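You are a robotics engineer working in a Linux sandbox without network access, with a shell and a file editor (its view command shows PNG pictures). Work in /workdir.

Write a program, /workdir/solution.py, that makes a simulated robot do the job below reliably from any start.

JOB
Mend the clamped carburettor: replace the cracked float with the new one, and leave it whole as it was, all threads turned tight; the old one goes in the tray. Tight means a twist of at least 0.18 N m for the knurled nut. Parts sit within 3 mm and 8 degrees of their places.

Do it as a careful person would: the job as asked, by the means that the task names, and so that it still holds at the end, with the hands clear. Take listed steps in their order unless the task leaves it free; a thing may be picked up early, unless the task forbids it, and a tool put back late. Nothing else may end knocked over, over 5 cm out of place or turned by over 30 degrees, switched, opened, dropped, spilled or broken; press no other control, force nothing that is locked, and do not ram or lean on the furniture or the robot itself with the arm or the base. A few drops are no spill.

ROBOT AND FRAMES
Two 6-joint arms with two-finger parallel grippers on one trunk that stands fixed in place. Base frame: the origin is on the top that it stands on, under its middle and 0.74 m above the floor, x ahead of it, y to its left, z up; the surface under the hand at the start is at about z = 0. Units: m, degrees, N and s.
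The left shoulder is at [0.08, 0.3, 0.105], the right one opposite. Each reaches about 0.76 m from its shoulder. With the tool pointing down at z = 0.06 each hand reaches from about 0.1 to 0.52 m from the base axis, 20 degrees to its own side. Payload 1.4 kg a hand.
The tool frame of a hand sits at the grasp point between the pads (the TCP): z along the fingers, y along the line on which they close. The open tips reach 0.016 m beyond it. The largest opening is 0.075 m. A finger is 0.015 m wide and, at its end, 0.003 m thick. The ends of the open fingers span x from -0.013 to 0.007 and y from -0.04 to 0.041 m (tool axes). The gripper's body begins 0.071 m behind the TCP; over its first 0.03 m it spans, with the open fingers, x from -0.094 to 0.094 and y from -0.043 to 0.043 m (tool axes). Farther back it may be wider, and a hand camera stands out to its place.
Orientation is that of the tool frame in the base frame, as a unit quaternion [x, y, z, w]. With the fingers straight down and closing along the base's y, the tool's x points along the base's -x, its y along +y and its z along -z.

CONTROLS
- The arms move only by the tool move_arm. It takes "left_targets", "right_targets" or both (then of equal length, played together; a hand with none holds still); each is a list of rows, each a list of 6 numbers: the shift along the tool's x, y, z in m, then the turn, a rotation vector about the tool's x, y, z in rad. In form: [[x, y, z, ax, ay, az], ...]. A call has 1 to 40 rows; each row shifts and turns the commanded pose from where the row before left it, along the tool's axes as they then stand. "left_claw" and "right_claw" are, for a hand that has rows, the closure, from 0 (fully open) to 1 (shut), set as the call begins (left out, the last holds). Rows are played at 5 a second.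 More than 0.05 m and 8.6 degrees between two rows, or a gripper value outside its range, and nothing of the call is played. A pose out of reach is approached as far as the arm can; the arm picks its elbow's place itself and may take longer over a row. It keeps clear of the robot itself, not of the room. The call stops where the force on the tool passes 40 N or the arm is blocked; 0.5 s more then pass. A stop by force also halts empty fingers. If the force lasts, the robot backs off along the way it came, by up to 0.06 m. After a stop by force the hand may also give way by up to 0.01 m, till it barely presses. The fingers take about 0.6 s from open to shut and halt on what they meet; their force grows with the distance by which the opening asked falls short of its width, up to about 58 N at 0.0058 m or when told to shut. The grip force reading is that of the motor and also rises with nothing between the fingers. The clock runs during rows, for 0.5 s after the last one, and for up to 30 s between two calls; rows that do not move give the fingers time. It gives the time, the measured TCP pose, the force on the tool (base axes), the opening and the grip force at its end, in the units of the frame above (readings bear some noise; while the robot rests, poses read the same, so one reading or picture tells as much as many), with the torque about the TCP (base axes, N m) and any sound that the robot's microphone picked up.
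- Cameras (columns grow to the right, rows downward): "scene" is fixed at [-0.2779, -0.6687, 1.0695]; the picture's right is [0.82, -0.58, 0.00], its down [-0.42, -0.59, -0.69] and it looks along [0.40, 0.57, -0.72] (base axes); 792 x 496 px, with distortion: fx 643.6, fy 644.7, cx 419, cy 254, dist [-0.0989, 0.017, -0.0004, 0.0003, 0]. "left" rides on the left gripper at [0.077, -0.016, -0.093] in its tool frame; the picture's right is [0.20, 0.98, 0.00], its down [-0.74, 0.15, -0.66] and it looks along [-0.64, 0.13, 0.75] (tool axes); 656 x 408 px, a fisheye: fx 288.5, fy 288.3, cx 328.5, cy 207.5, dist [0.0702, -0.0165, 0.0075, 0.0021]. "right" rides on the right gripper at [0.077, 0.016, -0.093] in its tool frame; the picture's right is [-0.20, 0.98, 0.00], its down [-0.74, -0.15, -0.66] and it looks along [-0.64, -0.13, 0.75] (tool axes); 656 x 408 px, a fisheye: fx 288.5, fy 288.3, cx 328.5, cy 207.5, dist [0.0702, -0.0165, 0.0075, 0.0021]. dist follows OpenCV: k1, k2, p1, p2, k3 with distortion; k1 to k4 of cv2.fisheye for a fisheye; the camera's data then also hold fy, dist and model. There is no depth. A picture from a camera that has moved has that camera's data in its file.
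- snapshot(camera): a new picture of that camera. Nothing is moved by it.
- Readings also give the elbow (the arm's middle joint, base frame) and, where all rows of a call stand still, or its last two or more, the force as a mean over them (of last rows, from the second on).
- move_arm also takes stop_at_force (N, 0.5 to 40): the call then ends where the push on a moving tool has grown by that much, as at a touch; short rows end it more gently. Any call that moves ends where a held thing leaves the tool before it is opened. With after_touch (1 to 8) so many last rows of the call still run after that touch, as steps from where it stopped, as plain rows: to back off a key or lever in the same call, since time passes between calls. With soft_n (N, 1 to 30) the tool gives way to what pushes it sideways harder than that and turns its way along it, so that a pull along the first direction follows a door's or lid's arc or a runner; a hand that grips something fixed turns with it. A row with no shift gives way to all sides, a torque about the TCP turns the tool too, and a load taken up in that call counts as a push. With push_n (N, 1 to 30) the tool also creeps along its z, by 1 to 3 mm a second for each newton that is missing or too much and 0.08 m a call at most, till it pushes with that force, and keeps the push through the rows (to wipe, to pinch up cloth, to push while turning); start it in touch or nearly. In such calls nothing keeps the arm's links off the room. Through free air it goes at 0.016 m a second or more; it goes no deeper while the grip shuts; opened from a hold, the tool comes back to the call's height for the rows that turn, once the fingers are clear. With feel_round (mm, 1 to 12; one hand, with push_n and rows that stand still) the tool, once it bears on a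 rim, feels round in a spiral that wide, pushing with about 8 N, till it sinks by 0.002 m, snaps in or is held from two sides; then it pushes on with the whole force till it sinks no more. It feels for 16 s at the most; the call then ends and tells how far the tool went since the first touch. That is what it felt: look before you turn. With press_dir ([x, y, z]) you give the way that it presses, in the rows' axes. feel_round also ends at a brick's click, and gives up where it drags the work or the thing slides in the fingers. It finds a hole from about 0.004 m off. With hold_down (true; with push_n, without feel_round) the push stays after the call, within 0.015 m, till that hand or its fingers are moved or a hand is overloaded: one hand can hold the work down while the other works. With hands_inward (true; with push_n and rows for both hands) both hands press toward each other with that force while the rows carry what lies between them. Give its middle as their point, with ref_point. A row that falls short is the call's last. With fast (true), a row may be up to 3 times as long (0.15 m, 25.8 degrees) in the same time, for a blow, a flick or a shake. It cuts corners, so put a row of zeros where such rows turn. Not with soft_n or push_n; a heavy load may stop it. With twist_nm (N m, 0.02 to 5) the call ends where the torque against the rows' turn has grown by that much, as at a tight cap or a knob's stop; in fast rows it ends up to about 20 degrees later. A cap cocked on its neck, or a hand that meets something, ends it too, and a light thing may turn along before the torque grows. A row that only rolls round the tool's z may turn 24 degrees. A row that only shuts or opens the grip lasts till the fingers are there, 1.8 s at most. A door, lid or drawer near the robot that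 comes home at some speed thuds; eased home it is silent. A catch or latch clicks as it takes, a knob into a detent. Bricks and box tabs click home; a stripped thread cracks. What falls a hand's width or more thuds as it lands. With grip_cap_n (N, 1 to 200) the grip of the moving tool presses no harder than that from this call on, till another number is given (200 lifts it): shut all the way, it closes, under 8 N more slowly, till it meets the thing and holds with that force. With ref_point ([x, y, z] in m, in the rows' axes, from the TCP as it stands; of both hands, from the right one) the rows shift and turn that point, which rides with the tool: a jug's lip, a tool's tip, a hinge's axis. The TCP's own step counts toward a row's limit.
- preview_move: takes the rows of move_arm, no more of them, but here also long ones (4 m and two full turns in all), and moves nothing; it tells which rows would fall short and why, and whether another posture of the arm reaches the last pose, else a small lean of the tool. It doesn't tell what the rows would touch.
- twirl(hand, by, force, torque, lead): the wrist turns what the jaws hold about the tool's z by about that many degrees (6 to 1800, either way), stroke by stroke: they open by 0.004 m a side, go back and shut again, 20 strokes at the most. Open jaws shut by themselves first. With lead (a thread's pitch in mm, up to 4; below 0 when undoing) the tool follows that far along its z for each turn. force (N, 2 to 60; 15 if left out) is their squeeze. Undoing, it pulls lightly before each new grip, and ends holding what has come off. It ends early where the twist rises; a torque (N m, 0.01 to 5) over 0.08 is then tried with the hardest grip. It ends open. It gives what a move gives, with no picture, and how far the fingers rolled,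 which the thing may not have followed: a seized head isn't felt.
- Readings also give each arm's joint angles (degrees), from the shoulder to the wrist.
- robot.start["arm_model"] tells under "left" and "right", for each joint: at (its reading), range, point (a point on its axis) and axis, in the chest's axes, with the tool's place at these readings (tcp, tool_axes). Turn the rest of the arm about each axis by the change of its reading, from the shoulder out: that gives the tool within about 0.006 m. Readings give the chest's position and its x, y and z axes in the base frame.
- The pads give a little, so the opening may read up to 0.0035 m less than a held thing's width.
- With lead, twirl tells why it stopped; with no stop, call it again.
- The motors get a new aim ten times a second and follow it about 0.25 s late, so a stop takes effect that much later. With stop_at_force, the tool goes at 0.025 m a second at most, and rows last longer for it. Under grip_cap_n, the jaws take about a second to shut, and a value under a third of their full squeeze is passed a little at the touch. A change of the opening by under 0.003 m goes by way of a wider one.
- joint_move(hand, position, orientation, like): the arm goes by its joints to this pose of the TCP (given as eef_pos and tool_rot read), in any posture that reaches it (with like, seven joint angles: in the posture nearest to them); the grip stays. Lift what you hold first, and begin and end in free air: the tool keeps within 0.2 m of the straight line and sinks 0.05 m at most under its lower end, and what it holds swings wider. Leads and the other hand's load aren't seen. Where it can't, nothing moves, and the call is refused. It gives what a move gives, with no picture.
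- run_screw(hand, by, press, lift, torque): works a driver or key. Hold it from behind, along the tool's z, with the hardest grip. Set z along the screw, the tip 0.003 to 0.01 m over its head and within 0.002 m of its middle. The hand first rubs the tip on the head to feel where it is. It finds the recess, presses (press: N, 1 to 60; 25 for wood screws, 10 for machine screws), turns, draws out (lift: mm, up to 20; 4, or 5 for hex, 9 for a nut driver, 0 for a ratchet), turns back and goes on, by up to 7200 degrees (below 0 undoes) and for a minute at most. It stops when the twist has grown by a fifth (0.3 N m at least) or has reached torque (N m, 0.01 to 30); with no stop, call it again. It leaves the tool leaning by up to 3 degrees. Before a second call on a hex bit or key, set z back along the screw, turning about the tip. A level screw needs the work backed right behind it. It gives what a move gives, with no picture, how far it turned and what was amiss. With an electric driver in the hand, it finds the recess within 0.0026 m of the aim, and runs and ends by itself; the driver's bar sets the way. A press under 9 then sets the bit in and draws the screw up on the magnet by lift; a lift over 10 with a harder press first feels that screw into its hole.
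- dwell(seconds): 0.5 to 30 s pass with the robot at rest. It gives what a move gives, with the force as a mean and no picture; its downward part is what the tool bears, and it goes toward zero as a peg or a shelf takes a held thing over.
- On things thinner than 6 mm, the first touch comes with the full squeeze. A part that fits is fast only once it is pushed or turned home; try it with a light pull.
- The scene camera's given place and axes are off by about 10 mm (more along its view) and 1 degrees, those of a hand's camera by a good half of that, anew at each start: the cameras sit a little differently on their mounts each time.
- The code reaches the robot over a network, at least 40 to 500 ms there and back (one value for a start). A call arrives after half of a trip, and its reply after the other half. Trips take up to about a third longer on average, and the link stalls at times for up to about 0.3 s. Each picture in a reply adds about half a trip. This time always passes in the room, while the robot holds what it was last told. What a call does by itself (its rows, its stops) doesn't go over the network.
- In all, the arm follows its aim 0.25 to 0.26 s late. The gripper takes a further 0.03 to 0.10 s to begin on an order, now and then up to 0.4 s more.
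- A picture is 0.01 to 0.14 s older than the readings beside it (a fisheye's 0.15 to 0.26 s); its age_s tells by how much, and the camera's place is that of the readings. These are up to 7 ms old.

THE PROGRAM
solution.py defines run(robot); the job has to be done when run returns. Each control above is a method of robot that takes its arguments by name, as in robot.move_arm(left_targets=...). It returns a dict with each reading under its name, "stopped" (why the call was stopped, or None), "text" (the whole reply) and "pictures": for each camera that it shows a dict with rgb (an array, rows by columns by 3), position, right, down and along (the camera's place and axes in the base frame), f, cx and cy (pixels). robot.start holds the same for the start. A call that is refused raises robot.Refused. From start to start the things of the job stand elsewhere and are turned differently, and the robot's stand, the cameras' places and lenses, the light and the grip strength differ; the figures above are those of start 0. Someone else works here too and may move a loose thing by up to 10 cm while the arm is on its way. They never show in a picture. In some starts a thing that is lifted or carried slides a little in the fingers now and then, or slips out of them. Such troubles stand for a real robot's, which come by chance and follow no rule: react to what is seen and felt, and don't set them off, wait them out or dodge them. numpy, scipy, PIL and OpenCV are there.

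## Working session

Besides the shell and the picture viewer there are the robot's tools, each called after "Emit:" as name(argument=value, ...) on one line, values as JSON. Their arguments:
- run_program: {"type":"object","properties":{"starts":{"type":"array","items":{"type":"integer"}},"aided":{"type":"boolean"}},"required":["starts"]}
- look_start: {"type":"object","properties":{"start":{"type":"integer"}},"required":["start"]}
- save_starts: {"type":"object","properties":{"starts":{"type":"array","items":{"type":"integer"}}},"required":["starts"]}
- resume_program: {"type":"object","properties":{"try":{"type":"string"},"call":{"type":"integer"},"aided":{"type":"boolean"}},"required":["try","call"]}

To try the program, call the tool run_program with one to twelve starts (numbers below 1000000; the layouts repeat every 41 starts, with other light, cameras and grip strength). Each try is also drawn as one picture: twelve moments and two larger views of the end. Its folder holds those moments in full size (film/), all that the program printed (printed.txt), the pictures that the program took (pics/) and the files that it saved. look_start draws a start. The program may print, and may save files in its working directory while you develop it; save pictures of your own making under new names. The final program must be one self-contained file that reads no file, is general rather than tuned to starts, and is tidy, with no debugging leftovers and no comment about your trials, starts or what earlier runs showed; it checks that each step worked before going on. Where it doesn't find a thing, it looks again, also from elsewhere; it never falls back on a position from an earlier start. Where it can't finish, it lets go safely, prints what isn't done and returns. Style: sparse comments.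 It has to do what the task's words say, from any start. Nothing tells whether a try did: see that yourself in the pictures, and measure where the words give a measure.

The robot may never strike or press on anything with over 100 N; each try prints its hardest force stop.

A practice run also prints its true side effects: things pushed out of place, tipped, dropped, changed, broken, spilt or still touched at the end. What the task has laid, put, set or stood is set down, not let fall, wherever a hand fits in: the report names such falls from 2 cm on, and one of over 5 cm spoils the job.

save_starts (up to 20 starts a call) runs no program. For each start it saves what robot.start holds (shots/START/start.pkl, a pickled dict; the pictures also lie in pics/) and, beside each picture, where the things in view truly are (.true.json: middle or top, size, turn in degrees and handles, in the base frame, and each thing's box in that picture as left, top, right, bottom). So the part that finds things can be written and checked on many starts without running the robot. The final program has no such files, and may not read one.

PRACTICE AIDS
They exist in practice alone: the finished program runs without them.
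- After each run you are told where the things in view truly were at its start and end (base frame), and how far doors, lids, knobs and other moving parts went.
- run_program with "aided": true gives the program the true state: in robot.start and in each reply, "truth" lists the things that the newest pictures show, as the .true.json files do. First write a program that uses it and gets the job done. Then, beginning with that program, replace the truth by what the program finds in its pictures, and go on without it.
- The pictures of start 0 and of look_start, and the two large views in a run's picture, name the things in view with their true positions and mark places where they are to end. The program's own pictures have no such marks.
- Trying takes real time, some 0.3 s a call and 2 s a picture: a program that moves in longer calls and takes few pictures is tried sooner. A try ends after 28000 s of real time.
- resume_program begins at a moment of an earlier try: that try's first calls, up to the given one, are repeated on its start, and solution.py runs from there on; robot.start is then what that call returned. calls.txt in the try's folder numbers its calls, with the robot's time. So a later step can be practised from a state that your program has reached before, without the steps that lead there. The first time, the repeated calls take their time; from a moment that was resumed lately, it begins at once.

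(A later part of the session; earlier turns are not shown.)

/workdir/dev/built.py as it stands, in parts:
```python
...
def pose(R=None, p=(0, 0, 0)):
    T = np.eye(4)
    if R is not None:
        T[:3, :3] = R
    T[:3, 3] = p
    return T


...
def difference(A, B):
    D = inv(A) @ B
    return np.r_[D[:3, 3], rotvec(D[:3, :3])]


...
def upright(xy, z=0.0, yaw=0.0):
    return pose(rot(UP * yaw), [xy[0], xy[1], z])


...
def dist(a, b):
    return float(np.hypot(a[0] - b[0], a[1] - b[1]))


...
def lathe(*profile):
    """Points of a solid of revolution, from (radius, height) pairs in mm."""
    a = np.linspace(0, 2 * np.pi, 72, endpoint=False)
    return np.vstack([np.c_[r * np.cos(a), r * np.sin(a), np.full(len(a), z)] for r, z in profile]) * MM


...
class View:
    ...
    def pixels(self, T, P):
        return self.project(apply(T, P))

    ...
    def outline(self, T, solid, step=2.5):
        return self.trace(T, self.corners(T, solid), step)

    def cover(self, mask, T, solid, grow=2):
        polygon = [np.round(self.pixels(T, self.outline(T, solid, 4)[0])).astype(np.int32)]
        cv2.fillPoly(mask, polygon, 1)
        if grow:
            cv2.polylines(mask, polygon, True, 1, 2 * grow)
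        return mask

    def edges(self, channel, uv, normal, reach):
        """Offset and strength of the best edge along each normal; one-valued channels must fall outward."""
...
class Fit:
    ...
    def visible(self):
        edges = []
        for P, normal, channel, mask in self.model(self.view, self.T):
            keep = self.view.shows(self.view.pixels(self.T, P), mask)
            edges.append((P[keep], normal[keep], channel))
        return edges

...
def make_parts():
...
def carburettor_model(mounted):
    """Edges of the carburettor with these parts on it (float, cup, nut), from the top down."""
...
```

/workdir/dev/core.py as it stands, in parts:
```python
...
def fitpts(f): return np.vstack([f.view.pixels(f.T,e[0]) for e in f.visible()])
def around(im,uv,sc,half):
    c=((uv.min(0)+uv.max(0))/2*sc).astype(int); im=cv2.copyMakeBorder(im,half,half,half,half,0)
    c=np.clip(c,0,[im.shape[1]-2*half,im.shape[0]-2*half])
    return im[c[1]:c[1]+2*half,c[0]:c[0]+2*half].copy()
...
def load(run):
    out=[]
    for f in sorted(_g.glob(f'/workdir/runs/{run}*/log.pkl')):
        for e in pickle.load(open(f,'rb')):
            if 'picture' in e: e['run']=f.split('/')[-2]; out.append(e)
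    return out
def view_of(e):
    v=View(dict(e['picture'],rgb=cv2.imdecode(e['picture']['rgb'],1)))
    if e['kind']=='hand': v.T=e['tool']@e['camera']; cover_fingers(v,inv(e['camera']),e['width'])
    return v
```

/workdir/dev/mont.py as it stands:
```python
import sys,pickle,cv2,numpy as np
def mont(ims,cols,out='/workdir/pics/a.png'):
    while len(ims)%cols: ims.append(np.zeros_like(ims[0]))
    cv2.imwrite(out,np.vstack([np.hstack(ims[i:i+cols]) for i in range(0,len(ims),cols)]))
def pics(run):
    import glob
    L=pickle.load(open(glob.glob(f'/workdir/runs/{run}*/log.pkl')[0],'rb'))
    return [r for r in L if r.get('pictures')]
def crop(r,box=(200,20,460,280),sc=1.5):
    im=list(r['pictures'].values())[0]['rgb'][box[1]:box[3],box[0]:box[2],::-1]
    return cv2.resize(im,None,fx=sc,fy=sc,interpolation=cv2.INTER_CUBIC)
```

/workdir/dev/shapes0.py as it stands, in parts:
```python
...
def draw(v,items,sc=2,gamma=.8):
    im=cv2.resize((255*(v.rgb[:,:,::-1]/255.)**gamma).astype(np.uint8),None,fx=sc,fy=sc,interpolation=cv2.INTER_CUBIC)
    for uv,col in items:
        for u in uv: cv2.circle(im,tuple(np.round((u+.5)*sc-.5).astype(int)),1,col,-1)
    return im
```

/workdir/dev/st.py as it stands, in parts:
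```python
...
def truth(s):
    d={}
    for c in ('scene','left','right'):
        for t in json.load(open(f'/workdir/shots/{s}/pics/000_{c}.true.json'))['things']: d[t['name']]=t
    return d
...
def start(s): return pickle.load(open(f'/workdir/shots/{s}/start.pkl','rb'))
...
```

```bash
cd /workdir; d=$(ls -d runs/*|tail -1); echo $d; cut -c1-330 $d/printed.txt | grep -v " truth " | sed 's/cmd-read \[[^]]*\]//'
```

```text
runs/014_start0
[149 497] grip nut [0.94] [ 0.14  0.12 23.06] [ 0.44  0.12 -1.15 -0.01  8.   -0.  ]
[149 497] carb fit 2 0.93 [0.58 0.87 0.99] 306
[149 497] sight left moved [1.59 0.66 1.34] offsets [-0.63 -0.43  1.17  0.52 -1.83 -0.79]
[150 500] align [-0.84 -1.73] -1.19
[151 502] align [ 0.36 -0.47] -0.526
[151 502] aligned tool [  0.34  -0.62 132.54] yaw 26.3  lag [-0.19 -0.34  0.24  0.08  0.03 -0.  ] F [-0.2  0.7 -0.8] M [ 0.02  0.02 -0.01] w 0.0254
[152 504] down tool [  0.09   0.16 127.41] yaw 26.4  lag [-0.23  0.54  0.43 -0.25 -0.11 -0.15] F [ 2.3 -0.5  4.8] M [ 0.08  0.02 -0.01] w 0.0254
[153 504]     NUT [0.172, 0.03, 0.113] 2.0 0 [0.105, 0.121]
[154 511] turned tool [  2.02  -2.49 127.01] yaw -160.7  lag [ 0.23 -0.47  1.76 -0.62 -0.15 -2.57] F [-0.2 -1.6  4.8] M [-0.04 -0.01  0.04] w 0.0254
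[155 511]     NUT [0.172, 0.03, 0.113] 176.0 0 [0.105, 0.12]
[158 518] shut 0 z 127.2 tool [ -1.86  -1.04 124.81] yaw 25.3  lag [-0.48 -0.95  0.48 -0.35 -0.07  0.74] F [-0.4 -1.5 -0.8] M [ 0.04  0.   -0.05] w 0.0255
[159 521] turned tool [  4.63  -1.23 124.92] yaw -158.2  lag [ 0.15 -1.34  1.45  0.1  -0.61 -5.22] F [-0.9 -0.2  1.8] M [-0.16 -0.08  0.05] w 0.0254
[162 528] shut 1 z 126.7 tool [ -0.47  -0.53 124.95] yaw 25.1  lag [-0.52 -0.98  0.76 -0.55 -0.65  0.83] F [ 1.2 -1.7  0.6] M [ 0.   -0.07 -0.06] w 0.0255
[163 531] turned tool [  3.9   -2.14 124.56] yaw -161.8  lag [ 0.11 -0.84  1.01  0.1  -0.24 -1.64] F [-0.6 -1.3  2.5] M [-0.2  -0.08  0.05] w 0.0252
[166 538] shut 2 z 126.1 tool [ -1.07  -0.63 124.27] yaw 25.1  lag [-0.49 -0.89  0.59 -0.42 -0.4   0.87] F [ 1.1 -4.3  1.6] M [ 0.21  0.04 -0.05] w 0.0249
[167 541] turned tool [  4.15  -1.32 124.14] yaw -158.5  lag [-0.01 -0.75  0.86  0.67 -0.71 -5.  ] F [-0.7 -1.6  2.4] M [-0.18 -0.12  0.02] w 0.0249
[170 548] shut 3 z 125.6 tool [  0.39   0.08 122.55] yaw 25.3  lag [-0.32 -0.94  0.41 -0.23 -0.66  0.91] F [ 1.  -2.   0.2] M [ 0.07 -0.06 -0.01] w 0.0254
[171 550] turned tool [  3.05  -2.01 122.78] yaw -158.4  lag [-0.06 -0.87  0.87  0.77 -0.37 -5.17] F [-0.9 -1.6  1.4] M [-0.18 -0.18  0.05] w 0.0252
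[174 557] shut 4 z 125.1 tool [ -1.86  -1.1  123.94] yaw 25.1  lag [-0.72 -0.77  0.64 -0.46 -0.48  0.64] F [ 0.4 -2.8  0.8] M [-0.02 -0.05 -0.05] w 0.0255
[175 561] turned tool [  4.79  -1.33 123.79] yaw -162.1  lag [ 0.13 -0.41  0.68  0.26 -0.56 -1.27] F [ 0.5 -1.3  2.6] M [-0.15 -0.12  0.06] w 0.0249
[178 567] shut 5 z 124.5 tool [ -0.49  -0.57 122.2 ] yaw 25.1  lag [-0.62 -0.73  0.38 -0.14 -0.81  0.72] F [ 1.3 -2.4  0.9] M [ 0.03 -0.02 -0.05] w 0.0255
[179 571] turned tool [  3.9   -1.71 122.72] yaw -162.0  lag [-0.   -0.59  0.76  0.22 -0.46 -1.52] F [-0.3 -1.4  2.5] M [-0.17 -0.17  0.02] w 0.0247
[182 578] shut 6 z 124.0 tool [ -0.98  -0.68 122.06] yaw 25.0  lag [-0.65 -1.08  0.81 -0.62 -0.69  0.82] F [ 0.2 -1.8 -0.3] M [-0.01 -0.04 -0.02] w 0.0254
[183 581] turned tool [  4.01  -1.91 121.98] yaw -160.3  lag [ 0.09 -0.96  1.14  0.18 -0.36 -3.16] F [-0.1 -1.8  4.3] M [-0.07 -0.06  0.07] w 0.0254
[186 588] shut 7 z 123.5 tool [ -1.09  -0.68 121.43] yaw 25.3  lag [-0.53 -0.66  0.3  -0.12 -0.45  0.7 ] F [ 0.6 -3.4  2. ] M [ 0.04  0.02 -0.03] w 0.0256
[187 590] turned tool [  3.74  -1.49 121.37] yaw -158.5  lag [-0.04 -0.87  0.98  0.55 -0.6  -5.03] F [-0.5 -1.9  2.4] M [-0.17 -0.13  0.05] w 0.0255
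[190 597] shut 8 z 123.0 tool [ -1.2   -0.76 119.74] yaw 25.3  lag [-0.57 -0.77  0.16  0.02 -0.48  0.65] F [ 0.5 -2.6  1.9] M [-0.03 -0.11  0.02] w 0.0253
[191 600] turned tool [  3.93  -1.56 119.83] yaw -160.3  lag [-0.1  -0.78  0.64  0.62 -0.7  -3.34] F [ 0.6 -0.3  0.8] M [-0.18 -0.13  0.04] w 0.0253
[192 600]     NUT [0.172, 0.03, 0.108] -36.0 0 [0.1, 0.116]
[195 607] shut 9 z 122.4 tool [ -0.9   -0.65 119.32] yaw 25.3  lag [-0.66 -0.82  0.29 -0.1  -0.74  0.57] F [ 1.3 -2.7  1.9] M [ 0.11  0.02 -0.04] w 0.0255
[196 610] turned tool [  3.42  -1.68 119.36] yaw -158.6  lag [ 0.02 -0.67  0.6   0.96 -0.36 -4.86] F [-0.3 -1.9  1.5] M [-0.14 -0.08  0.01] w 0.0255
[197 610]     NUT [0.172, 0.03, 0.108] 137.0 0 [0.1, 0.115]
[200 617] shut 10 z 121.9 tool [ -1.5   -0.85 119.03] yaw 25.0  lag [-0.62 -0.69  0.16  0.06 -0.45  0.86] F [ 0.2 -2.2  0.9] M [ 0.15 -0.01 -0.03] w 0.0250
[201 620] REPLY move_arm stopped in row 10 (left hand): the torque grew by the amount asked; the commanded pose is now the measured one {}
[201 620] TEXT .0212, -0.2665, 0.3602]
left joints allow a turn about the tool's z of: [70.0, -180.0]
chest position: [-0.0001, -0.0, 0.105]
chest axes: [[1.0, 0.0, 0.0], [0.0, 1.0, 0.0], [0.0, 0.0, 1.0]]
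stopped in row 10 (left hand): the torque grew by the amount asked; the commanded pose is now the measured one
[201 620] turned tool [  5.2    1.81 119.75] yaw -128.7  lag [-0.  0. -0.  0. -0.  0.] F [0.8 1.6 0.1] M [ 0.13  0.15 -0.12] w 0.0257
[202 620]     NUT [0.172, 0.03, 0.107] -12.0 0 [0.099, 0.115]
[203 622] relaxed tool [  4.72   1.51 119.69] yaw -125.9  lag [ 0.07 -0.08  0.1   0.34 -0.13 -2.73] F [ 0.9  1.7 -0.4] M [ 0.15  0.02 -0.12] w 0.0252
[206 628] shut sq 10 tool [ -1.54  -1.59 119.09] yaw 30.2  lag [-0.51 -0.23 -0.5  -0.04 -0.17 -4.24] F [ 0.7 -3.1  1. ] M [ 0.14 -0.04 -0.05] w 0.0250
[207 628]     NUT [0.172, 0.03, 0.107] -12.0 0 [0.099, 0.115]
[208 631] step tool [ -1.44  -1.29 119.  ] yaw 28.9  lag [-0.39  0.39 -1.21  0.19 -0.14 -6.81] F [-0.7 -2.5  0.5] M [ 0.13 -0.05  0.19] w 0.0250
[209 631]     NUT [0.172, 0.03, 0.107] -12.0 0 [0.099, 0.115]
[210 633] step tool [ -1.82  -0.47 119.01] yaw 25.7  lag [-0.3   1.09 -1.99  0.69 -0.13 -7.55] F [-2.   0.1  0.1] M [0.09 0.   0.23] w 0.0253
[211 635] step tool [ -1.39   0.25 119.14] yaw 21.1  lag [-0.08  1.48 -2.41  1.16 -0.08 -6.75] F [-2.   1.2 -0.2] M [ 0.05 -0.01  0.2 ] w 0.0255
[212 635]     NUT [0.172, 0.03, 0.107] -13.0 0 [0.099, 0.115]
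[213 638] step tool [ -1.15   0.47 119.3 ] yaw 16.9  lag [ 0.    1.55 -2.46  1.26 -0.13 -6.47] F [-2.1  1.2  0. ] M [ 0.09 -0.02  0.17] w 0.0256
[214 639] step tool [ -0.71   0.79 119.06] yaw 13.1  lag [ 0.19  1.64 -2.64  1.42 -0.08 -6.47] F [-1.   1.3  0.9] M [ 0.08 -0.06  0.15] w 0.0256
[215 639]     NUT [0.172, 0.03, 0.107] -13.0 0 [0.099, 0.115]
[216 642] step tool [ -0.26   0.82 119.08] yaw 9.1  lag [ 0.31  1.77 -2.8   1.67 -0.07 -6.31] F [-1.9  1.7  0.4] M [ 0.09 -0.01  0.13] w 0.0253
[217 644] step tool [  0.1    0.74 119.37] yaw 5.1  lag [ 0.44  1.52 -2.49  1.43 -0.   -6.16] F [-1.6  0.9  0.3] M [0.01 0.03 0.12] w 0.0252
[218 644]     NUT [0.172, 0.03, 0.107] -13.0 0 [0.099, 0.115]
[219 645] relaxed tool [  0.19  -0.07 119.35] yaw 7.3  lag [ 0.05  0.14 -0.16 -0.01 -0.03 -2.13] F [2.  0.5 2. ] M [-0.08  0.02 -0.19] w 0.0255
[220 645]     NUT [0.172, 0.03, 0.107] -13.0 0 [0.099, 0.115]
[223 651] shut sq 20 tool [ -1.44  -1.21 119.43] yaw 30.1  lag [-0.42 -0.41 -0.25 -0.36 -0.12 -4.04] F [ 0.1 -2.   1.1] M [ 0.02 -0.04 -0.06] w 0.0249
[224 651]     NUT [0.172, 0.03, 0.107] -13.0 0 [0.099, 0.115]
[225 653] step tool [ -1.54  -1.01 119.43] yaw 29.6  lag [-0.37  0.23 -0.96 -0.28 -0.12 -7.52] F [-0.8 -1.3  0. ] M [ 0.04 -0.08  0.26] w 0.0249
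[226 653]     NUT [0.172, 0.03, 0.107] -13.0 0 [0.099, 0.115]
[227 655] step tool [ -1.03  -0.39 119.44] yaw 25.6  lag [-0.11  0.88 -1.68  0.45 -0.05 -7.22] F [-2.2 -0.2  0.5] M [ 0.06 -0.02  0.27] w 0.0251
[228 657] step tool [ -1.19   0.04 119.44] yaw 21.7  lag [-0.06  1.51 -2.37  1.09 -0.09 -7.29] F [-1.2  0.2  1.5] M [0.12 0.   0.23] w 0.0251
[229 657]     NUT [0.172, 0.03, 0.107] -14.0 0 [0.099, 0.115]
[230 660] step tool [ -1.24   0.17 119.49] yaw 17.5  lag [-0.03  1.59 -2.46  1.21 -0.14 -7.08] F [-1.9  0.8 -0.6] M [0.08 0.02 0.16] w 0.0254
[231 662] step tool [ -0.31   0.68 119.56] yaw 13.1  lag [ 0.25  1.58 -2.47  1.31 -0.07 -6.41] F [-1.3  1.7  0. ] M [ 0.1  -0.04  0.19] w 0.0255
[232 662]     NUT [0.172, 0.03, 0.107] -14.0 0 [0.099, 0.115]
[233 664] step tool [ -0.55   0.52 119.49] yaw 9.4  lag [ 0.22  1.7  -2.62  1.45 -0.13 -6.75] F [-0.7  1.8 -0.9] M [0.   0.04 0.16] w 0.0254
[234 666] step tool [  0.2    0.72 119.68] yaw 5.4  lag [ 0.53  1.51 -2.43  1.32  0.1  -6.42] F [-1.4  1.1  0.4] M [ 0.12 -0.03  0.12] w 0.0254
[235 666]     NUT [0.172, 0.03, 0.107] -14.0 0 [0.099, 0.115]
[236 667] relaxed tool [  0.58   0.21 119.77] yaw 7.3  lag [ 0.08  0.03 -0.01 -0.15 -0.07 -1.76] F [ 1.8 -0.2  1.5] M [-0.07  0.   -0.25] w 0.0255
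[237 667]     NUT [0.172, 0.03, 0.107] -14.0 0 [0.099, 0.115]
[240 672] shut sq 35 tool [ -1.05  -1.04 120.13] yaw 30.2  lag [-0.25 -0.32 -0.21 -0.4   0.02 -3.99] F [ 1.3 -1.9  1. ] M [ 0.02 -0.04 -0.02] w 0.0250
[241 672]     NUT [0.172, 0.03, 0.107] -14.0 0 [0.099, 0.115]
[242 675] step tool [ -1.05  -0.93 120.03] yaw 29.4  lag [-0.17  0.34 -0.96 -0.18  0.05 -7.07] F [-0.6 -1.5  0.3] M [ 0.08 -0.09  0.28] w 0.0250
[243 675]     NUT [0.172, 0.03, 0.107] -14.0 0 [0.099, 0.115]
[244 677] step tool [ -1.42  -0.71 119.94] yaw 26.8  lag [-0.16  0.92 -1.62  0.19  0.02 -8.47] F [-1.3 -1.2  0.4] M [0.15 0.04 0.39] w 0.0250
[245 679] step tool [ -1.3   -0.08 119.76] yaw 22.8  lag [ 0.03  1.5  -2.32  0.85  0.08 -8.27] F [-1.8 -0.2  0. ] M [ 0.11 -0.04  0.46] w 0.0250
[246 679]     NUT [0.172, 0.03, 0.107] -17.0 0 [0.099, 0.115]
[247 682] step tool [ -0.97   0.33 119.72] yaw 19.2  lag [ 0.23  1.64 -2.51  0.97  0.13 -8.45] F [-2.7  2.1  0.4] M [ 0.09 -0.01  0.49] w 0.0249
[248 683] step tool [ -1.51   0.36 119.8 ] yaw 14.7  lag [ 0.2   1.56 -2.44  0.94  0.14 -7.98] F [-1.6  2.5 -0.3] M [ 0.01 -0.03  0.38] w 0.0249
[249 683]     NUT [0.172, 0.03, 0.107] -20.0 0 [0.099, 0.115]
[250 686] step tool [ -0.76   0.28 119.97] yaw 10.7  lag [ 0.38  1.41 -2.26  0.87  0.14 -7.87] F [-1.6  0.8 -0.3] M [0.16 0.02 0.33] w 0.0253
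[251 688] step tool [ -0.12   0.99 119.9 ] yaw 6.8  lag [ 0.66  1.61 -2.53  1.1   0.24 -7.67] F [-1.9  1.6 -0.5] M [0.1  0.02 0.32] w 0.0253
[252 688]     NUT [0.172, 0.03, 0.107] -20.0 0 [0.099, 0.115]
[253 689] relaxed tool [  0.26   0.49 119.96] yaw 8.4  lag [ 0.06  0.23 -0.23  0.13 -0.07 -1.54] F [ 2.9 -2.2  2.3] M [-0.03  0.01 -0.31] w 0.0253
[254 689]     NUT [0.172, 0.03, 0.107] -20.0 0 [0.099, 0.115]
[257 694] shut sq 58 tool [ -1.44  -1.14 120.43] yaw 30.1  lag [-0.25 -0.23 -0.25 -0.35  0.16 -3.87] F [ 1.5 -2.7  1. ] M [ 0.3   0.12 -0.09] w 0.0246
[258 694]     NUT [0.172, 0.03, 0.107] -20.0 0 [0.099, 0.115]
[259 696] step tool [ -1.74  -1.14 120.44] yaw 29.7  lag [-0.17  0.48 -1.07 -0.17  0.3  -7.43] F [-0.4 -2.   0.3] M [0.29 0.13 0.24] w 0.0246
[260 696]     NUT [0.172, 0.03, 0.107] -20.0 0 [0.099, 0.115]
[261 698] step tool [ -1.22  -0.51 120.33] yaw 25.8  lag [-0.06  1.09 -1.74  0.48  0.12 -7.41] F [-1.3 -0.5  0.6] M [0.17 0.11 0.23] w 0.0246
[262 700] step tool [ -1.2   -0.09 120.15] yaw 22.7  lag [ 0.07  1.57 -2.31  0.88  0.12 -8.12] F [-2.8  0.9  0.6] M [-0.02 -0.05  0.46] w 0.0243
[263 700]     NUT [0.172, 0.03, 0.107] -21.0 0 [0.099, 0.115]
[264 703] step tool [ -1.16  -0.18 120.34] yaw 20.0  lag [ 0.2   1.56 -2.3   0.68  0.19 -9.31] F [-2.4  0.4  0.2] M [0.19 0.01 0.53] w 0.0243
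[265 704] step tool [ -1.82   0.26 120.07] yaw 16.3  lag [ 0.21  1.91 -2.76  0.99  0.16 -9.57] F [-2.6  2.7  0.4] M [ 0.03 -0.08  0.67] w 0.0243
[266 704]     NUT [0.172, 0.03, 0.107] -24.0 0 [0.099, 0.115]
[267 707] step tool [ -2.07   0.56 120.25] yaw 12.3  lag [ 0.42  1.95 -2.84  1.    0.42 -9.44] F [-1.8  1.  -0.1] M [ 0.35 -0.02  0.52] w 0.0246
[268 709] step tool [ -1.63   0.87 120.23] yaw 8.5  lag [ 0.65  1.86 -2.8   0.95  0.53 -9.41] F [-1.3  2.2 -0.3] M [-0.04 -0.04  0.63] w 0.0246
[269 709]     NUT [0.172, 0.031, 0.107] -31.0 0 [0.099, 0.115]
[270 710] relaxed tool [ -1.64   0.35 120.43] yaw 9.9  lag [ 0.07  0.07 -0.05 -0.08  0.09 -1.31] F [1.3 0.  0.5] M [-0.2  -0.04 -0.36] w 0.0246
[271 710]     NUT [0.172, 0.031, 0.107] -31.0 0 [0.099, 0.115]
FINISHED
real 332.49489879608154 robot 710.4
```

```bash
cd /workdir/dev; python - <<'E'
from core import *
for e in load('014'):
    d={t['name']:t for t in e['truth']}
    print(e['n'],[(k[:7],d[k]['yaw'],d[k]['centre']) for k in ('clamped carburettor','float cup','knurled nut') if k in d])
print(d['knurled nut'], d['clamped carburettor'])
E
grep -n -i "sound\|crack\|click" ../runs/014_start0/printed.txt | grep -v truth | head
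```

```text
149 [('clamped', -94.0, [0.172, 0.03, 0.053]), ('float c', -94.0, [0.172, 0.03, 0.083]), ('knurled', 2.0, [0.173, 0.029, 0.127])]
153 [('clamped', -94.0, [0.172, 0.03, 0.053]), ('float c', -94.0, [0.172, 0.03, 0.083]), ('knurled', 2.0, [0.172, 0.03, 0.113])]
155 [('clamped', -94.0, [0.172, 0.03, 0.053]), ('float c', -94.0, [0.172, 0.03, 0.083]), ('knurled', 176.0, [0.172, 0.03, 0.113])]
192 [('clamped', -94.0, [0.172, 0.03, 0.053]), ('float c', -94.0, [0.172, 0.03, 0.083]), ('knurled', -36.0, [0.172, 0.03, 0.108])]
197 [('clamped', -94.0, [0.172, 0.03, 0.053]), ('float c', -94.0, [0.172, 0.03, 0.083]), ('knurled', 137.0, [0.172, 0.03, 0.108])]
202 [('clamped', -94.0, [0.172, 0.03, 0.053]), ('float c', -93.0, [0.172, 0.029, 0.083]), ('knurled', -12.0, [0.172, 0.03, 0.107])]
207 [('clamped', -94.0, [0.172, 0.03, 0.053]), ('float c', -93.0, [0.172, 0.029, 0.083]), ('knurled', -12.0, [0.172, 0.03, 0.107])]
209 [('clamped', -94.0, [0.172, 0.03, 0.053]), ('float c', -93.0, [0.172, 0.029, 0.083]), ('knurled', -12.0, [0.172, 0.03, 0.107])]
212 [('clamped', -94.0, [0.172, 0.03, 0.053]), ('float c', -93.0, [0.172, 0.029, 0.083]), ('knurled', -13.0, [0.172, 0.03, 0.107])]
215 [('clamped', -94.0, [0.172, 0.03, 0.053]), ('float c', -93.0, [0.172, 0.029, 0.083]), ('knurled', -13.0, [0.172, 0.03, 0.107])]
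218 [('clamped', -94.0, [0.172, 0.03, 0.053]), ('float c', -93.0, [0.172, 0.029, 0.083]), ('knurled', -13.0, [0.172, 0.03, 0.107])]
220 [('clamped', -94.0, [0.172, 0.03, 0.053]), ('float c', -93.0, [0.172, 0.029, 0.083]), ('knurled', -13.0, [0.172, 0.03, 0.107])]
224 [('clamped', -94.0, [0.172, 0.03, 0.053]), ('float c', -93.0, [0.172, 0.029, 0.083]), ('knurled', -13.0, [0.172, 0.03, 0.107])]
226 [('clamped', -94.0, [0.172, 0.03, 0.053]), ('float c', -93.0, [0.172, 0.029, 0.083]), ('knurled', -13.0, [0.172, 0.03, 0.107])]
229 [('clamped', -94.0, [0.172, 0.03, 0.053]), ('float c', -93.0, [0.172, 0.029, 0.083]), ('knurled', -14.0, [0.172, 0.03, 0.107])]
232 [('clamped', -94.0, [0.172, 0.03, 0.053]), ('float c', -93.0, [0.172, 0.029, 0.083]), ('knurled', -14.0, [0.172, 0.03, 0.107])]
235 [('clamped', -94.0, [0.172, 0.03, 0.053]), ('float c', -93.0, [0.172, 0.029, 0.083]), ('knurled', -14.0, [0.172, 0.03, 0.107])]
237 [('clamped', -94.0, [0.172, 0.03, 0.053]), ('float c', -93.0, [0.172, 0.029, 0.083]), ('knurled', -14.0, [0.172, 0.03, 0.107])]
241 [('clamped', -94.0, [0.172, 0.03, 0.053]), ('float c', -93.0, [0.172, 0.029, 0.083]), ('knurled', -14.0, [0.172, 0.03, 0.107])]
243 [('clamped', -94.0, [0.172, 0.03, 0.053]), ('float c', -93.0, [0.172, 0.029, 0.083]), ('knurled', -14.0, [0.172, 0.03, 0.107])]
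246 [('clamped', -94.0, [0.172, 0.03, 0.053]), ('float c', -93.0, [0.172, 0.03, 0.083]), ('knurled', -17.0, [0.172, 0.03, 0.107])]
249 [('clamped', -94.0, [0.172, 0.03, 0.053]), ('float c', -94.0, [0.172, 0.03, 0.083]), ('knurled', -20.0, [0.172, 0.03, 0.107])]
252 [('clamped', -94.0, [0.172, 0.03, 0.053]), ('float c', -94.0, [0.172, 0.03, 0.083]), ('knurled', -20.0, [0.172, 0.03, 0.107])]
254 [('clamped', -94.0, [0.172, 0.03, 0.053]), ('float c', -94.0, [0.172, 0.03, 0.083]), ('knurled', -20.0, [0.172, 0.03, 0.107])]
258 [('clamped', -94.0, [0.172, 0.03, 0.053]), ('float c', -94.0, [0.172, 0.03, 0.083]), ('knurled', -20.0, [0.172, 0.03, 0.107])]
260 [('clamped', -94.0, [0.172, 0.03, 0.053]), ('float c', -94.0, [0.172, 0.03, 0.083]), ('knurled', -20.0, [0.172, 0.03, 0.107])]
263 [('clamped', -94.0, [0.172, 0.03, 0.053]), ('float c', -94.0, [0.172, 0.03, 0.083]), ('knurled', -21.0, [0.172, 0.03, 0.107])]
266 [('clamped', -94.0, [0.172, 0.03, 0.053]), ('float c', -94.0, [0.172, 0.03, 0.083]), ('knurled', -24.0, [0.172, 0.03, 0.107])]
269 [('clamped', -98.0, [0.172, 0.031, 0.053]), ('float c', -98.0, [0.172, 0.03, 0.083]), ('knurled', -31.0, [0.172, 0.031, 0.107])]
271 [('clamped', -99.0, [0.172, 0.031, 0.053]), ('float c', -98.0, [0.172, 0.03, 0.083]), ('knurled', -31.0, [0.172, 0.031, 0.107])]
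{'name': 'knurled nut', 'centre': [0.172, 0.031, 0.107], 'size': [0.026, 0.026, 0.015], 'yaw': -31.0, 'tilt': 0, 'foot_top_z': [0.099, 0.115]} {'name': 'clamped carburettor', 'centre': [0.172, 0.031, 0.053], 'size': [0.12, 0.1, 0.106], 'yaw': -99.0, 'tilt': 0, 'foot_top_z': [0.0, 0.106]}
```

```bash
cd /workdir/dev; cat > t4.py <<'E'
from st import *
import sys
s=start(0); print(s['arm_model']['left']['range'])
parts=make_parts(); P={p.name:p for p in parts}
for run in sys.argv[1:]:
  for e in load(run):
    if e['kind']!='hand' or e['carb'] is None or dist(e['tool'][:3,3],e['carb'][:3,3])>0.03: continue
    v=view_of(e)
    if e['load']: v.cover(v.hidden,inv(e['camera'])@e['grip'],P[e['load']].solid,3)
    if run!='012' and not (e['n']==149): 
        continue
    f=Fit(v,carburettor_model([P[n] for n in e['mounted']]),inv(v.T)@e['carb'],[0.01]*3+[3*DEG]*3,12)
    out=[]
    for p in parts[:3]:
        model=lambda view,T: p.model(view,T)[:1]
        fits=[Fit(v,model,f.T@pose(None,UP*(p.seat+l*MM)),[.03*MM,.03*MM,2*MM,.1*DEG,.1*DEG,1e-4],reaches=(3,2,2)) for l in (0,3,6)]
        g=max(fits,key=lambda f:f.support)
        out.append('%s %.2f n%d %s'%(p.name[:5],g.support,g.count,((inv(f.T)@g.T)[:3,3]-UP*p.seat)*1000))
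    print(e['n'],e['mounted'],e['load'],'|',' | '.join(out))
E
python t4.py 012 014
```

```text
[[-148.0, 173.0], [-88.0, 118.0], [0.0, 0.0], [2.0, 175.0], [-88.0, 88.0], [2.0, 178.0], [-118.0, 118.0]]
7 ['cracked float', 'cup', 'nut'] None | nut 0.94 n94 [ 0.    0.   -0.26] | cup 0.86 n167 [ 0.  -0.   0.2] | crack 0.28 n130 [-0.   0.   5.6]
55 ['cracked float', 'cup'] nut | nut 0.33 n48 [0.   0.   7.28] | cup 0.87 n121 [ 0.   -0.    0.03] | crack 0.22 n96 [-0.    0.    5.97]
65 ['cracked float', 'cup'] None | nut 0.22 n85 [ 0.    0.   -0.65] | cup 0.90 n154 [-0.01 -0.   -0.2 ] | crack 0.11 n119 [-0.    0.    5.68]
69 ['cracked float'] cup | nut 0.00 n0 [ 0.  0. -0.] | cup 0.90 n79 [ 0.   -0.01 -0.38] | crack 1.00 n50 [ 0.   -0.    1.13]
78 ['cracked float'] None | nut 0.19 n84 [0.   0.   7.19] | cup 0.26 n152 [ 0.   -0.    6.65] | crack 0.42 n113 [0.   0.   3.86]
84 ['cracked float'] None | nut 0.21 n85 [ 0.  -0.   3.1] | cup 0.43 n152 [ 0.  -0.   0.3] | crack 0.72 n114 [ 0.  -0.  -0.5]
90 ['cracked float'] None | nut 0.19 n88 [-0.   -0.    7.09] | cup 0.44 n153 [ 0.   -0.    0.25] | crack 0.60 n115 [ 0.    0.   -1.24]
94 [] cracked float | nut 0.00 n0 [0. 0. 0.] | cup 0.71 n99 [ 0.   -0.   -0.11] | crack 0.07 n71 [-0.   -0.    5.57]
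113 [] new float | nut 0.05 n19 [ 0.    0.   -0.54] | cup 0.74 n102 [ 0.   -0.   -0.53] | crack 0.04 n72 [0.   0.   2.52]
123 ['new float'] None | nut 0.21 n92 [-0.    0.    2.31] | cup 0.54 n162 [-0.  -0.   0.2] | crack 0.43 n123 [-0.   -0.    1.57]
131 ['new float'] cup | nut 0.00 n0 [-0. -0. -0.] | cup 0.88 n82 [ 0.  -0.  -0.2] | crack 0.51 n55 [ 0.   -0.    2.68]
133 ['new float'] cup | nut 0.00 n0 [0. 0. 0.] | cup 0.93 n80 [ 0.   -0.   -0.18] | crack 0.55 n31 [ 0.  -0.   2.4]
141 ['new float', 'cup'] None | nut 0.24 n95 [-0.    0.    6.13] | cup 0.95 n163 [-0.01 -0.   -0.11] | crack 0.18 n126 [-0.    0.    5.24]
149 ['new float', 'cup'] nut | nut 0.40 n42 [-0.   -0.    6.73] | cup 0.92 n121 [ 0.01 -0.01 -0.04] | crack 0.19 n93 [-0.   -0.    4.53]
```

```bash
cd /workdir/dev; cat > t5.py <<'E'
from st import *
parts=make_parts(); P={p.name:p for p in parts}
ims=[]
for e in load('012'):
    if e['n'] not in (78,90,123,109,113,94) or e['kind']!='hand': continue
    v=view_of(e); p=P['new float']
    if e['load']: T=inv(e['camera'])@e['grip']; sp=[4*MM,1*MM,4*MM,.5*DEG,DEG,1e-4]
    elif e['n']==109: T=inv(v.T)@upright((.22465,.35711),-.0066); sp=[.02,.02,.004,.7*DEG,.7*DEG,1e-4]
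    else:
        f=Fit(v,carburettor_model([P[n] for n in e['mounted']]),inv(v.T)@e['carb'],[0.01]*3+[3*DEG]*3,12); T=f.T@pose(None,UP*p.seat); sp=[.3*MM]*2+[.03*MM,.1*DEG,.1*DEG,1e-4]
    g=Fit(v,p.model,T,sp,reaches=(4,3,2,2)); uv=fitpts(g)
    print(e['n'],g.shares,difference(T,g.T)*1000)
    sc=4 if e['load'] else 5
    ims.append(np.vstack([around(draw(v,[],sc),uv,sc,210),around(draw(v,[(uv,(0,255,0))],sc),uv,sc,210)]))
cv2.imwrite('../pics/a.png',np.vstack([np.hstack(ims[:3]),np.hstack(ims[3:])]))
E
python t5.py
```

```text
78 [np.float64(0.26126126126126126), np.float64(0.2)] [-0.03  0.26 -0.   -0.19  0.01 -0.  ]
90 [np.float64(0.5043478260869565), np.float64(0.46153846153846156)] [-0.28  0.31 -0.   -0.23 -0.15 -0.  ]
94 [np.float64(0.98989898989899), np.float64(0.3939393939393939)] [  2.97  -0.46  -3.65   8.7  -16.    -0.  ]
109 [np.float64(0.8650793650793651), np.float64(0.38596491228070173)] [ 0.07  0.02 -0.11 -0.29 -2.7  -0.  ]
113 [np.float64(0.8918918918918919), np.float64(0.3972602739726027)] [ 0.34  0.2   0.45 -1.45  3.34 -0.  ]
123 [np.float64(0.4344262295081967), np.float64(0.4642857142857143)] [ 0.57 -0.05 -0.   -0.15  0.29  0.  ]
```

View /workdir/pics/a.png

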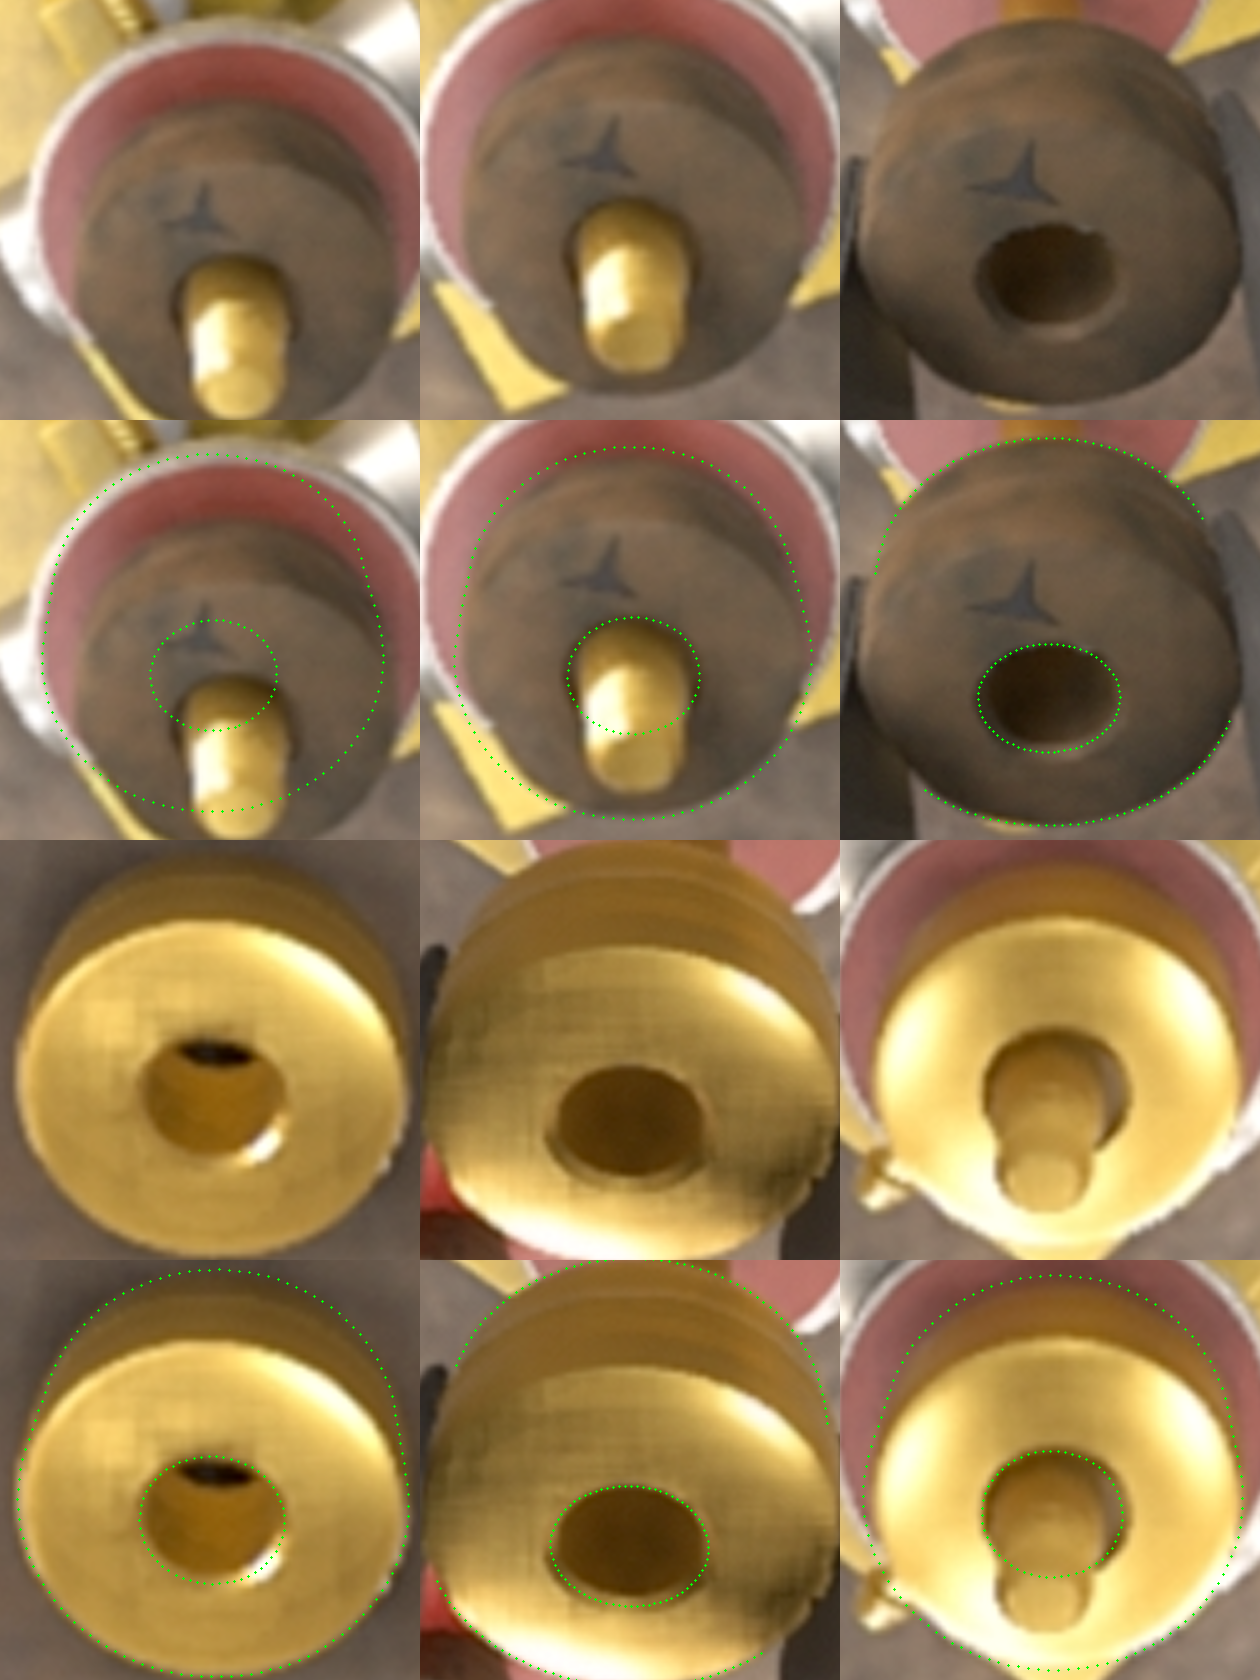

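```bash
cd /workdir/dev; cat > t6.py <<'E'
from st import *
import itertools
parts=make_parts(); P={p.name:p for p in parts}
data=[]
for e in load('012'):
    if e['n'] not in (78,84,90,123) or e['kind']!='hand': continue
    v=view_of(e); m=carburettor_model([P[n] for n in e['mounted']]); T=inv(v.T)@e['carb']
    for s in (30,8,0): f=Fit(v,m,T,[0.01]*3+[3*DEG]*3,s); T=f.T
    print(e['n'],f.support); data.append((v,T))
res=[]
for r,c0,c1,h in itertools.product((19.5,19.75,20,20.25),(1,2,3,4),(0.7,1.5,2.5),(21,22)):
    solid=lathe((r-c0,0),(r-.3*c0,.3*c0),(r,c0),(r,h-c1),(r-.3*c1,h-.3*c1),(r-c1,h))
    model=lambda view,T:[(*view.outline(T,solid,2),'colour',None)]
    out=[]
    for v,T in data:
        g=Fit(v,model,T@pose(None,UP*.066),[1*MM]*2+[.01*MM,.1*DEG,.1*DEG,1e-4],reaches=(4,3,2,2))
        Pp,n,_=g.visible()[0]; o,s=v.edges('colour',v.pixels(g.T,Pp),n,2)
        out.append(np.mean(np.exp(-(o/.5)**2)*(s>4)))
    res.append((np.mean(out),r,c0,c1,h,np.array(out)))
for x in sorted(res,key=lambda x:-x[0])[:10]: print(x)
print(truth(0)['new float'],truth(0)['float cup'],truth(0)['knurled nut'])
E
python t6.py
```

```text
78 0.9659863945578231
84 0.9804560260586319
90 0.9667774086378738
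123 0.9834983498349835
(np.float64(0.5908650224194467), 20.25, 4, 2.5, 22, array([0.61, 0.65, 0.59, 0.51]))
(np.float64(0.5880655023687185), 20.25, 3, 1.5, 21, array([0.64, 0.68, 0.59, 0.45]))
(np.float64(0.5871754954118303), 20.25, 3, 2.5, 22, array([0.65, 0.68, 0.6 , 0.42]))
(np.float64(0.5811303723900746), 20, 2, 2.5, 22, array([0.63, 0.66, 0.58, 0.45]))
(np.float64(0.5810260995581625), 20.25, 4, 0.7, 21, array([0.64, 0.68, 0.6 , 0.4 ]))
(np.float64(0.5793248639077576), 20.25, 2, 2.5, 21, array([0.63, 0.64, 0.58, 0.47]))
(np.float64(0.570608393398206), 20, 4, 1.5, 22, array([0.61, 0.64, 0.57, 0.47]))
(np.float64(0.5668070413651766), 19.75, 2, 1.5, 22, array([0.6 , 0.63, 0.57, 0.47]))
(np.float64(0.5655358179566601), 20, 3, 0.7, 21, array([0.62, 0.65, 0.55, 0.44]))
(np.float64(0.564107181415474), 20.25, 1, 2.5, 21, array([0.64, 0.67, 0.55, 0.4 ]))
{'name': 'new float', 'centre': [0.234, 0.359, 0.011], 'size': [0.041, 0.041, 0.022], 'yaw': -141.0, 'tilt': 0, 'foot_top_z': [0.0, 0.022]} {'name': 'float cup', 'centre': [0.172, 0.03, 0.083], 'size': [0.052, 0.052, 0.034], 'yaw': -94.0, 'tilt': 0, 'foot_top_z': [0.066, 0.1]} {'name': 'knurled nut', 'centre': [0.172, 0.03, 0.107], 'size': [0.026, 0.026, 0.015], 'yaw': -94.0, 'tilt': 0, 'foot_top_z': [0.099, 0.115]}
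```

```bash
cd /workdir/dev; cat > t7.py <<'E'
from st import *
parts=make_parts(); P={p.name:p for p in parts}
def prof(r,c,seam,bore):
    return lathe((r-c,0),(r-.3*c,.3*c),(r,c),(seam,11),(r,22-c),(r-.3*c,22-.3*c),(r-c,22)),lathe((bore,21.3))
ims=[]
for e in load('012'):
    if e['kind']!='hand' or e['n'] not in (55,69,94,113,131,133,84,123): continue
    v=view_of(e); tr={t['name']:t for t in e['truth']}
    p=P[e['load']] if e['load'] else P[e['mounted'][-1]]
    v2=view_of(e)
    if e['load']: v2.cover(v2.hidden,inv(e['camera'])@e['grip'],p.solid,3)
    m=carburettor_model([P[n] for n in e['mounted']]); T=inv(v.T)@e['carb']
    for s in (12,0): f=Fit(v2,m,T,[0.01]*3+[3*DEG]*3,s); T=f.T
    t=tr[{'nut':'knurled nut','cup':'float cup'}.get(p.name,p.name)]
    want=np.r_[np.array(t['centre'][:2])-tr['clamped carburettor']['centre'][:2],t['foot_top_z'][0]]*1000
    for dims in ([None] if 'float' not in p.name else [None,(20,2.5,20.5,7),(20,2,20,7),(19.7,2,20.4,7),(19.5,2.5,20.4,7)]):
        if dims: p.solid,p.hole=prof(*dims)
        if e['load']: g=Fit(v,p.model,inv(e['camera'])@e['grip'],[4*MM,.5*MM,4*MM,.3*DEG,DEG,1e-4],9)
        else: g=Fit(v,p.model,T@pose(None,UP*p.seat),[1*MM]*2+[.01*MM,.1*DEG,.1*DEG,1e-4])
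        got=(e['carb']@inv(T)@g.T)[:3,3]-e['carb'][:3,3]
        print(e['n'],p.name,dims,np.array(g.shares),'got',got*1000,'want',want)
        if dims==(19.7,2,20.4,7):
            uv=fitpts(g); sc=4 if e['load'] else 5; ims.append(around(draw(v,[(uv,(0,255,0))],sc),uv,sc,260))
    P={p.name:p for p in make_parts()}
cv2.imwrite('../pics/a.png',np.vstack([np.hstack(ims[:2]),np.hstack(ims[2:])]))
E
python t7.py
```

```text
55 nut None [1.] got [  3.45  -3.77 121.24] want [  3.  -4. 122.]
69 cup None [0.76 0.9 ] got [  0.4   -2.35 112.44] want [  0.  -1. 115.]
84 cracked float None [0.54 0.39] got [-0.03  0.05 66.  ] want [ 0.  0. 66.]
84 cracked float (20, 2.5, 20.5, 7) [0.86 0.38] got [-0.38 -0.02 66.  ] want [ 0.  0. 66.]
84 cracked float (20, 2, 20, 7) [0.83 0.31] got [-0.4 -0.1 66. ] want [ 0.  0. 66.]
84 cracked float (19.7, 2, 20.4, 7) [0.83 0.4 ] got [-0.51 -0.   66.  ] want [ 0.  0. 66.]
84 cracked float (19.5, 2.5, 20.4, 7) [0.63 0.58] got [-0.54  0.59 66.  ] want [ 0.  0. 66.]
94 cracked float None [0.99 0.36] got [  0.86   2.03 115.26] want [  0.   0. 118.]
94 cracked float (20, 2.5, 20.5, 7) [0.98 0.75] got [ -0.11   0.26 117.84] want [  0.   0. 118.]
94 cracked float (20, 2, 20, 7) [0.96 0.73] got [  0.17   0.81 116.99] want [  0.   0. 118.]
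94 cracked float (19.7, 2, 20.4, 7) [0.96 0.75] got [ -0.23  -0.01 118.1 ] want [  0.   0. 118.]
94 cracked float (19.5, 2.5, 20.4, 7) [0.98 0.44] got [ -0.83  -1.16 119.77] want [  0.   0. 118.]
113 new float None [0.89 0.41] got [ -4.93  -1.8  124.8 ] want [ -6.   0. 127.]
113 new float (20, 2.5, 20.5, 7) [0.93 0.6 ] got [ -5.79  -0.16 127.21] want [ -6.   0. 127.]
113 new float (20, 2, 20, 7) [0.91 0.93] got [ -5.52  -0.65 126.4 ] want [ -6.   0. 127.]
113 new float (19.7, 2, 20.4, 7) [0.94 0.61] got [ -5.93   0.11 127.47] want [ -6.   0. 127.]
113 new float (19.5, 2.5, 20.4, 7) [0.92 0.49] got [ -6.5    1.07 128.99] want [ -6.   0. 127.]
123 new float None [0.52 0.48] got [ 0.19  1.01 66.  ] want [ 1.  1. 66.]
123 new float (20, 2.5, 20.5, 7) [0.74 0.17] got [ 1.03  0.57 66.  ] want [ 1.  1. 66.]
123 new float (20, 2, 20, 7) [0.65 0.21] got [ 1.08  0.59 66.  ] want [ 1.  1. 66.]
123 new float (19.7, 2, 20.4, 7) [0.76 0.1 ] got [ 0.9   0.58 66.  ] want [ 1.  1. 66.]
123 new float (19.5, 2.5, 20.4, 7) [0.48 0.15] got [ 1.02  0.35 66.  ] want [ 1.  1. 66.]
131 cup None [0.83 1.  ] got [ -1.71  -1.72 121.43] want [ -2.   0. 123.]
133 cup None [0.76 0.96] got [-1.75 -1.77 91.68] want [-2.  0. 94.]
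```

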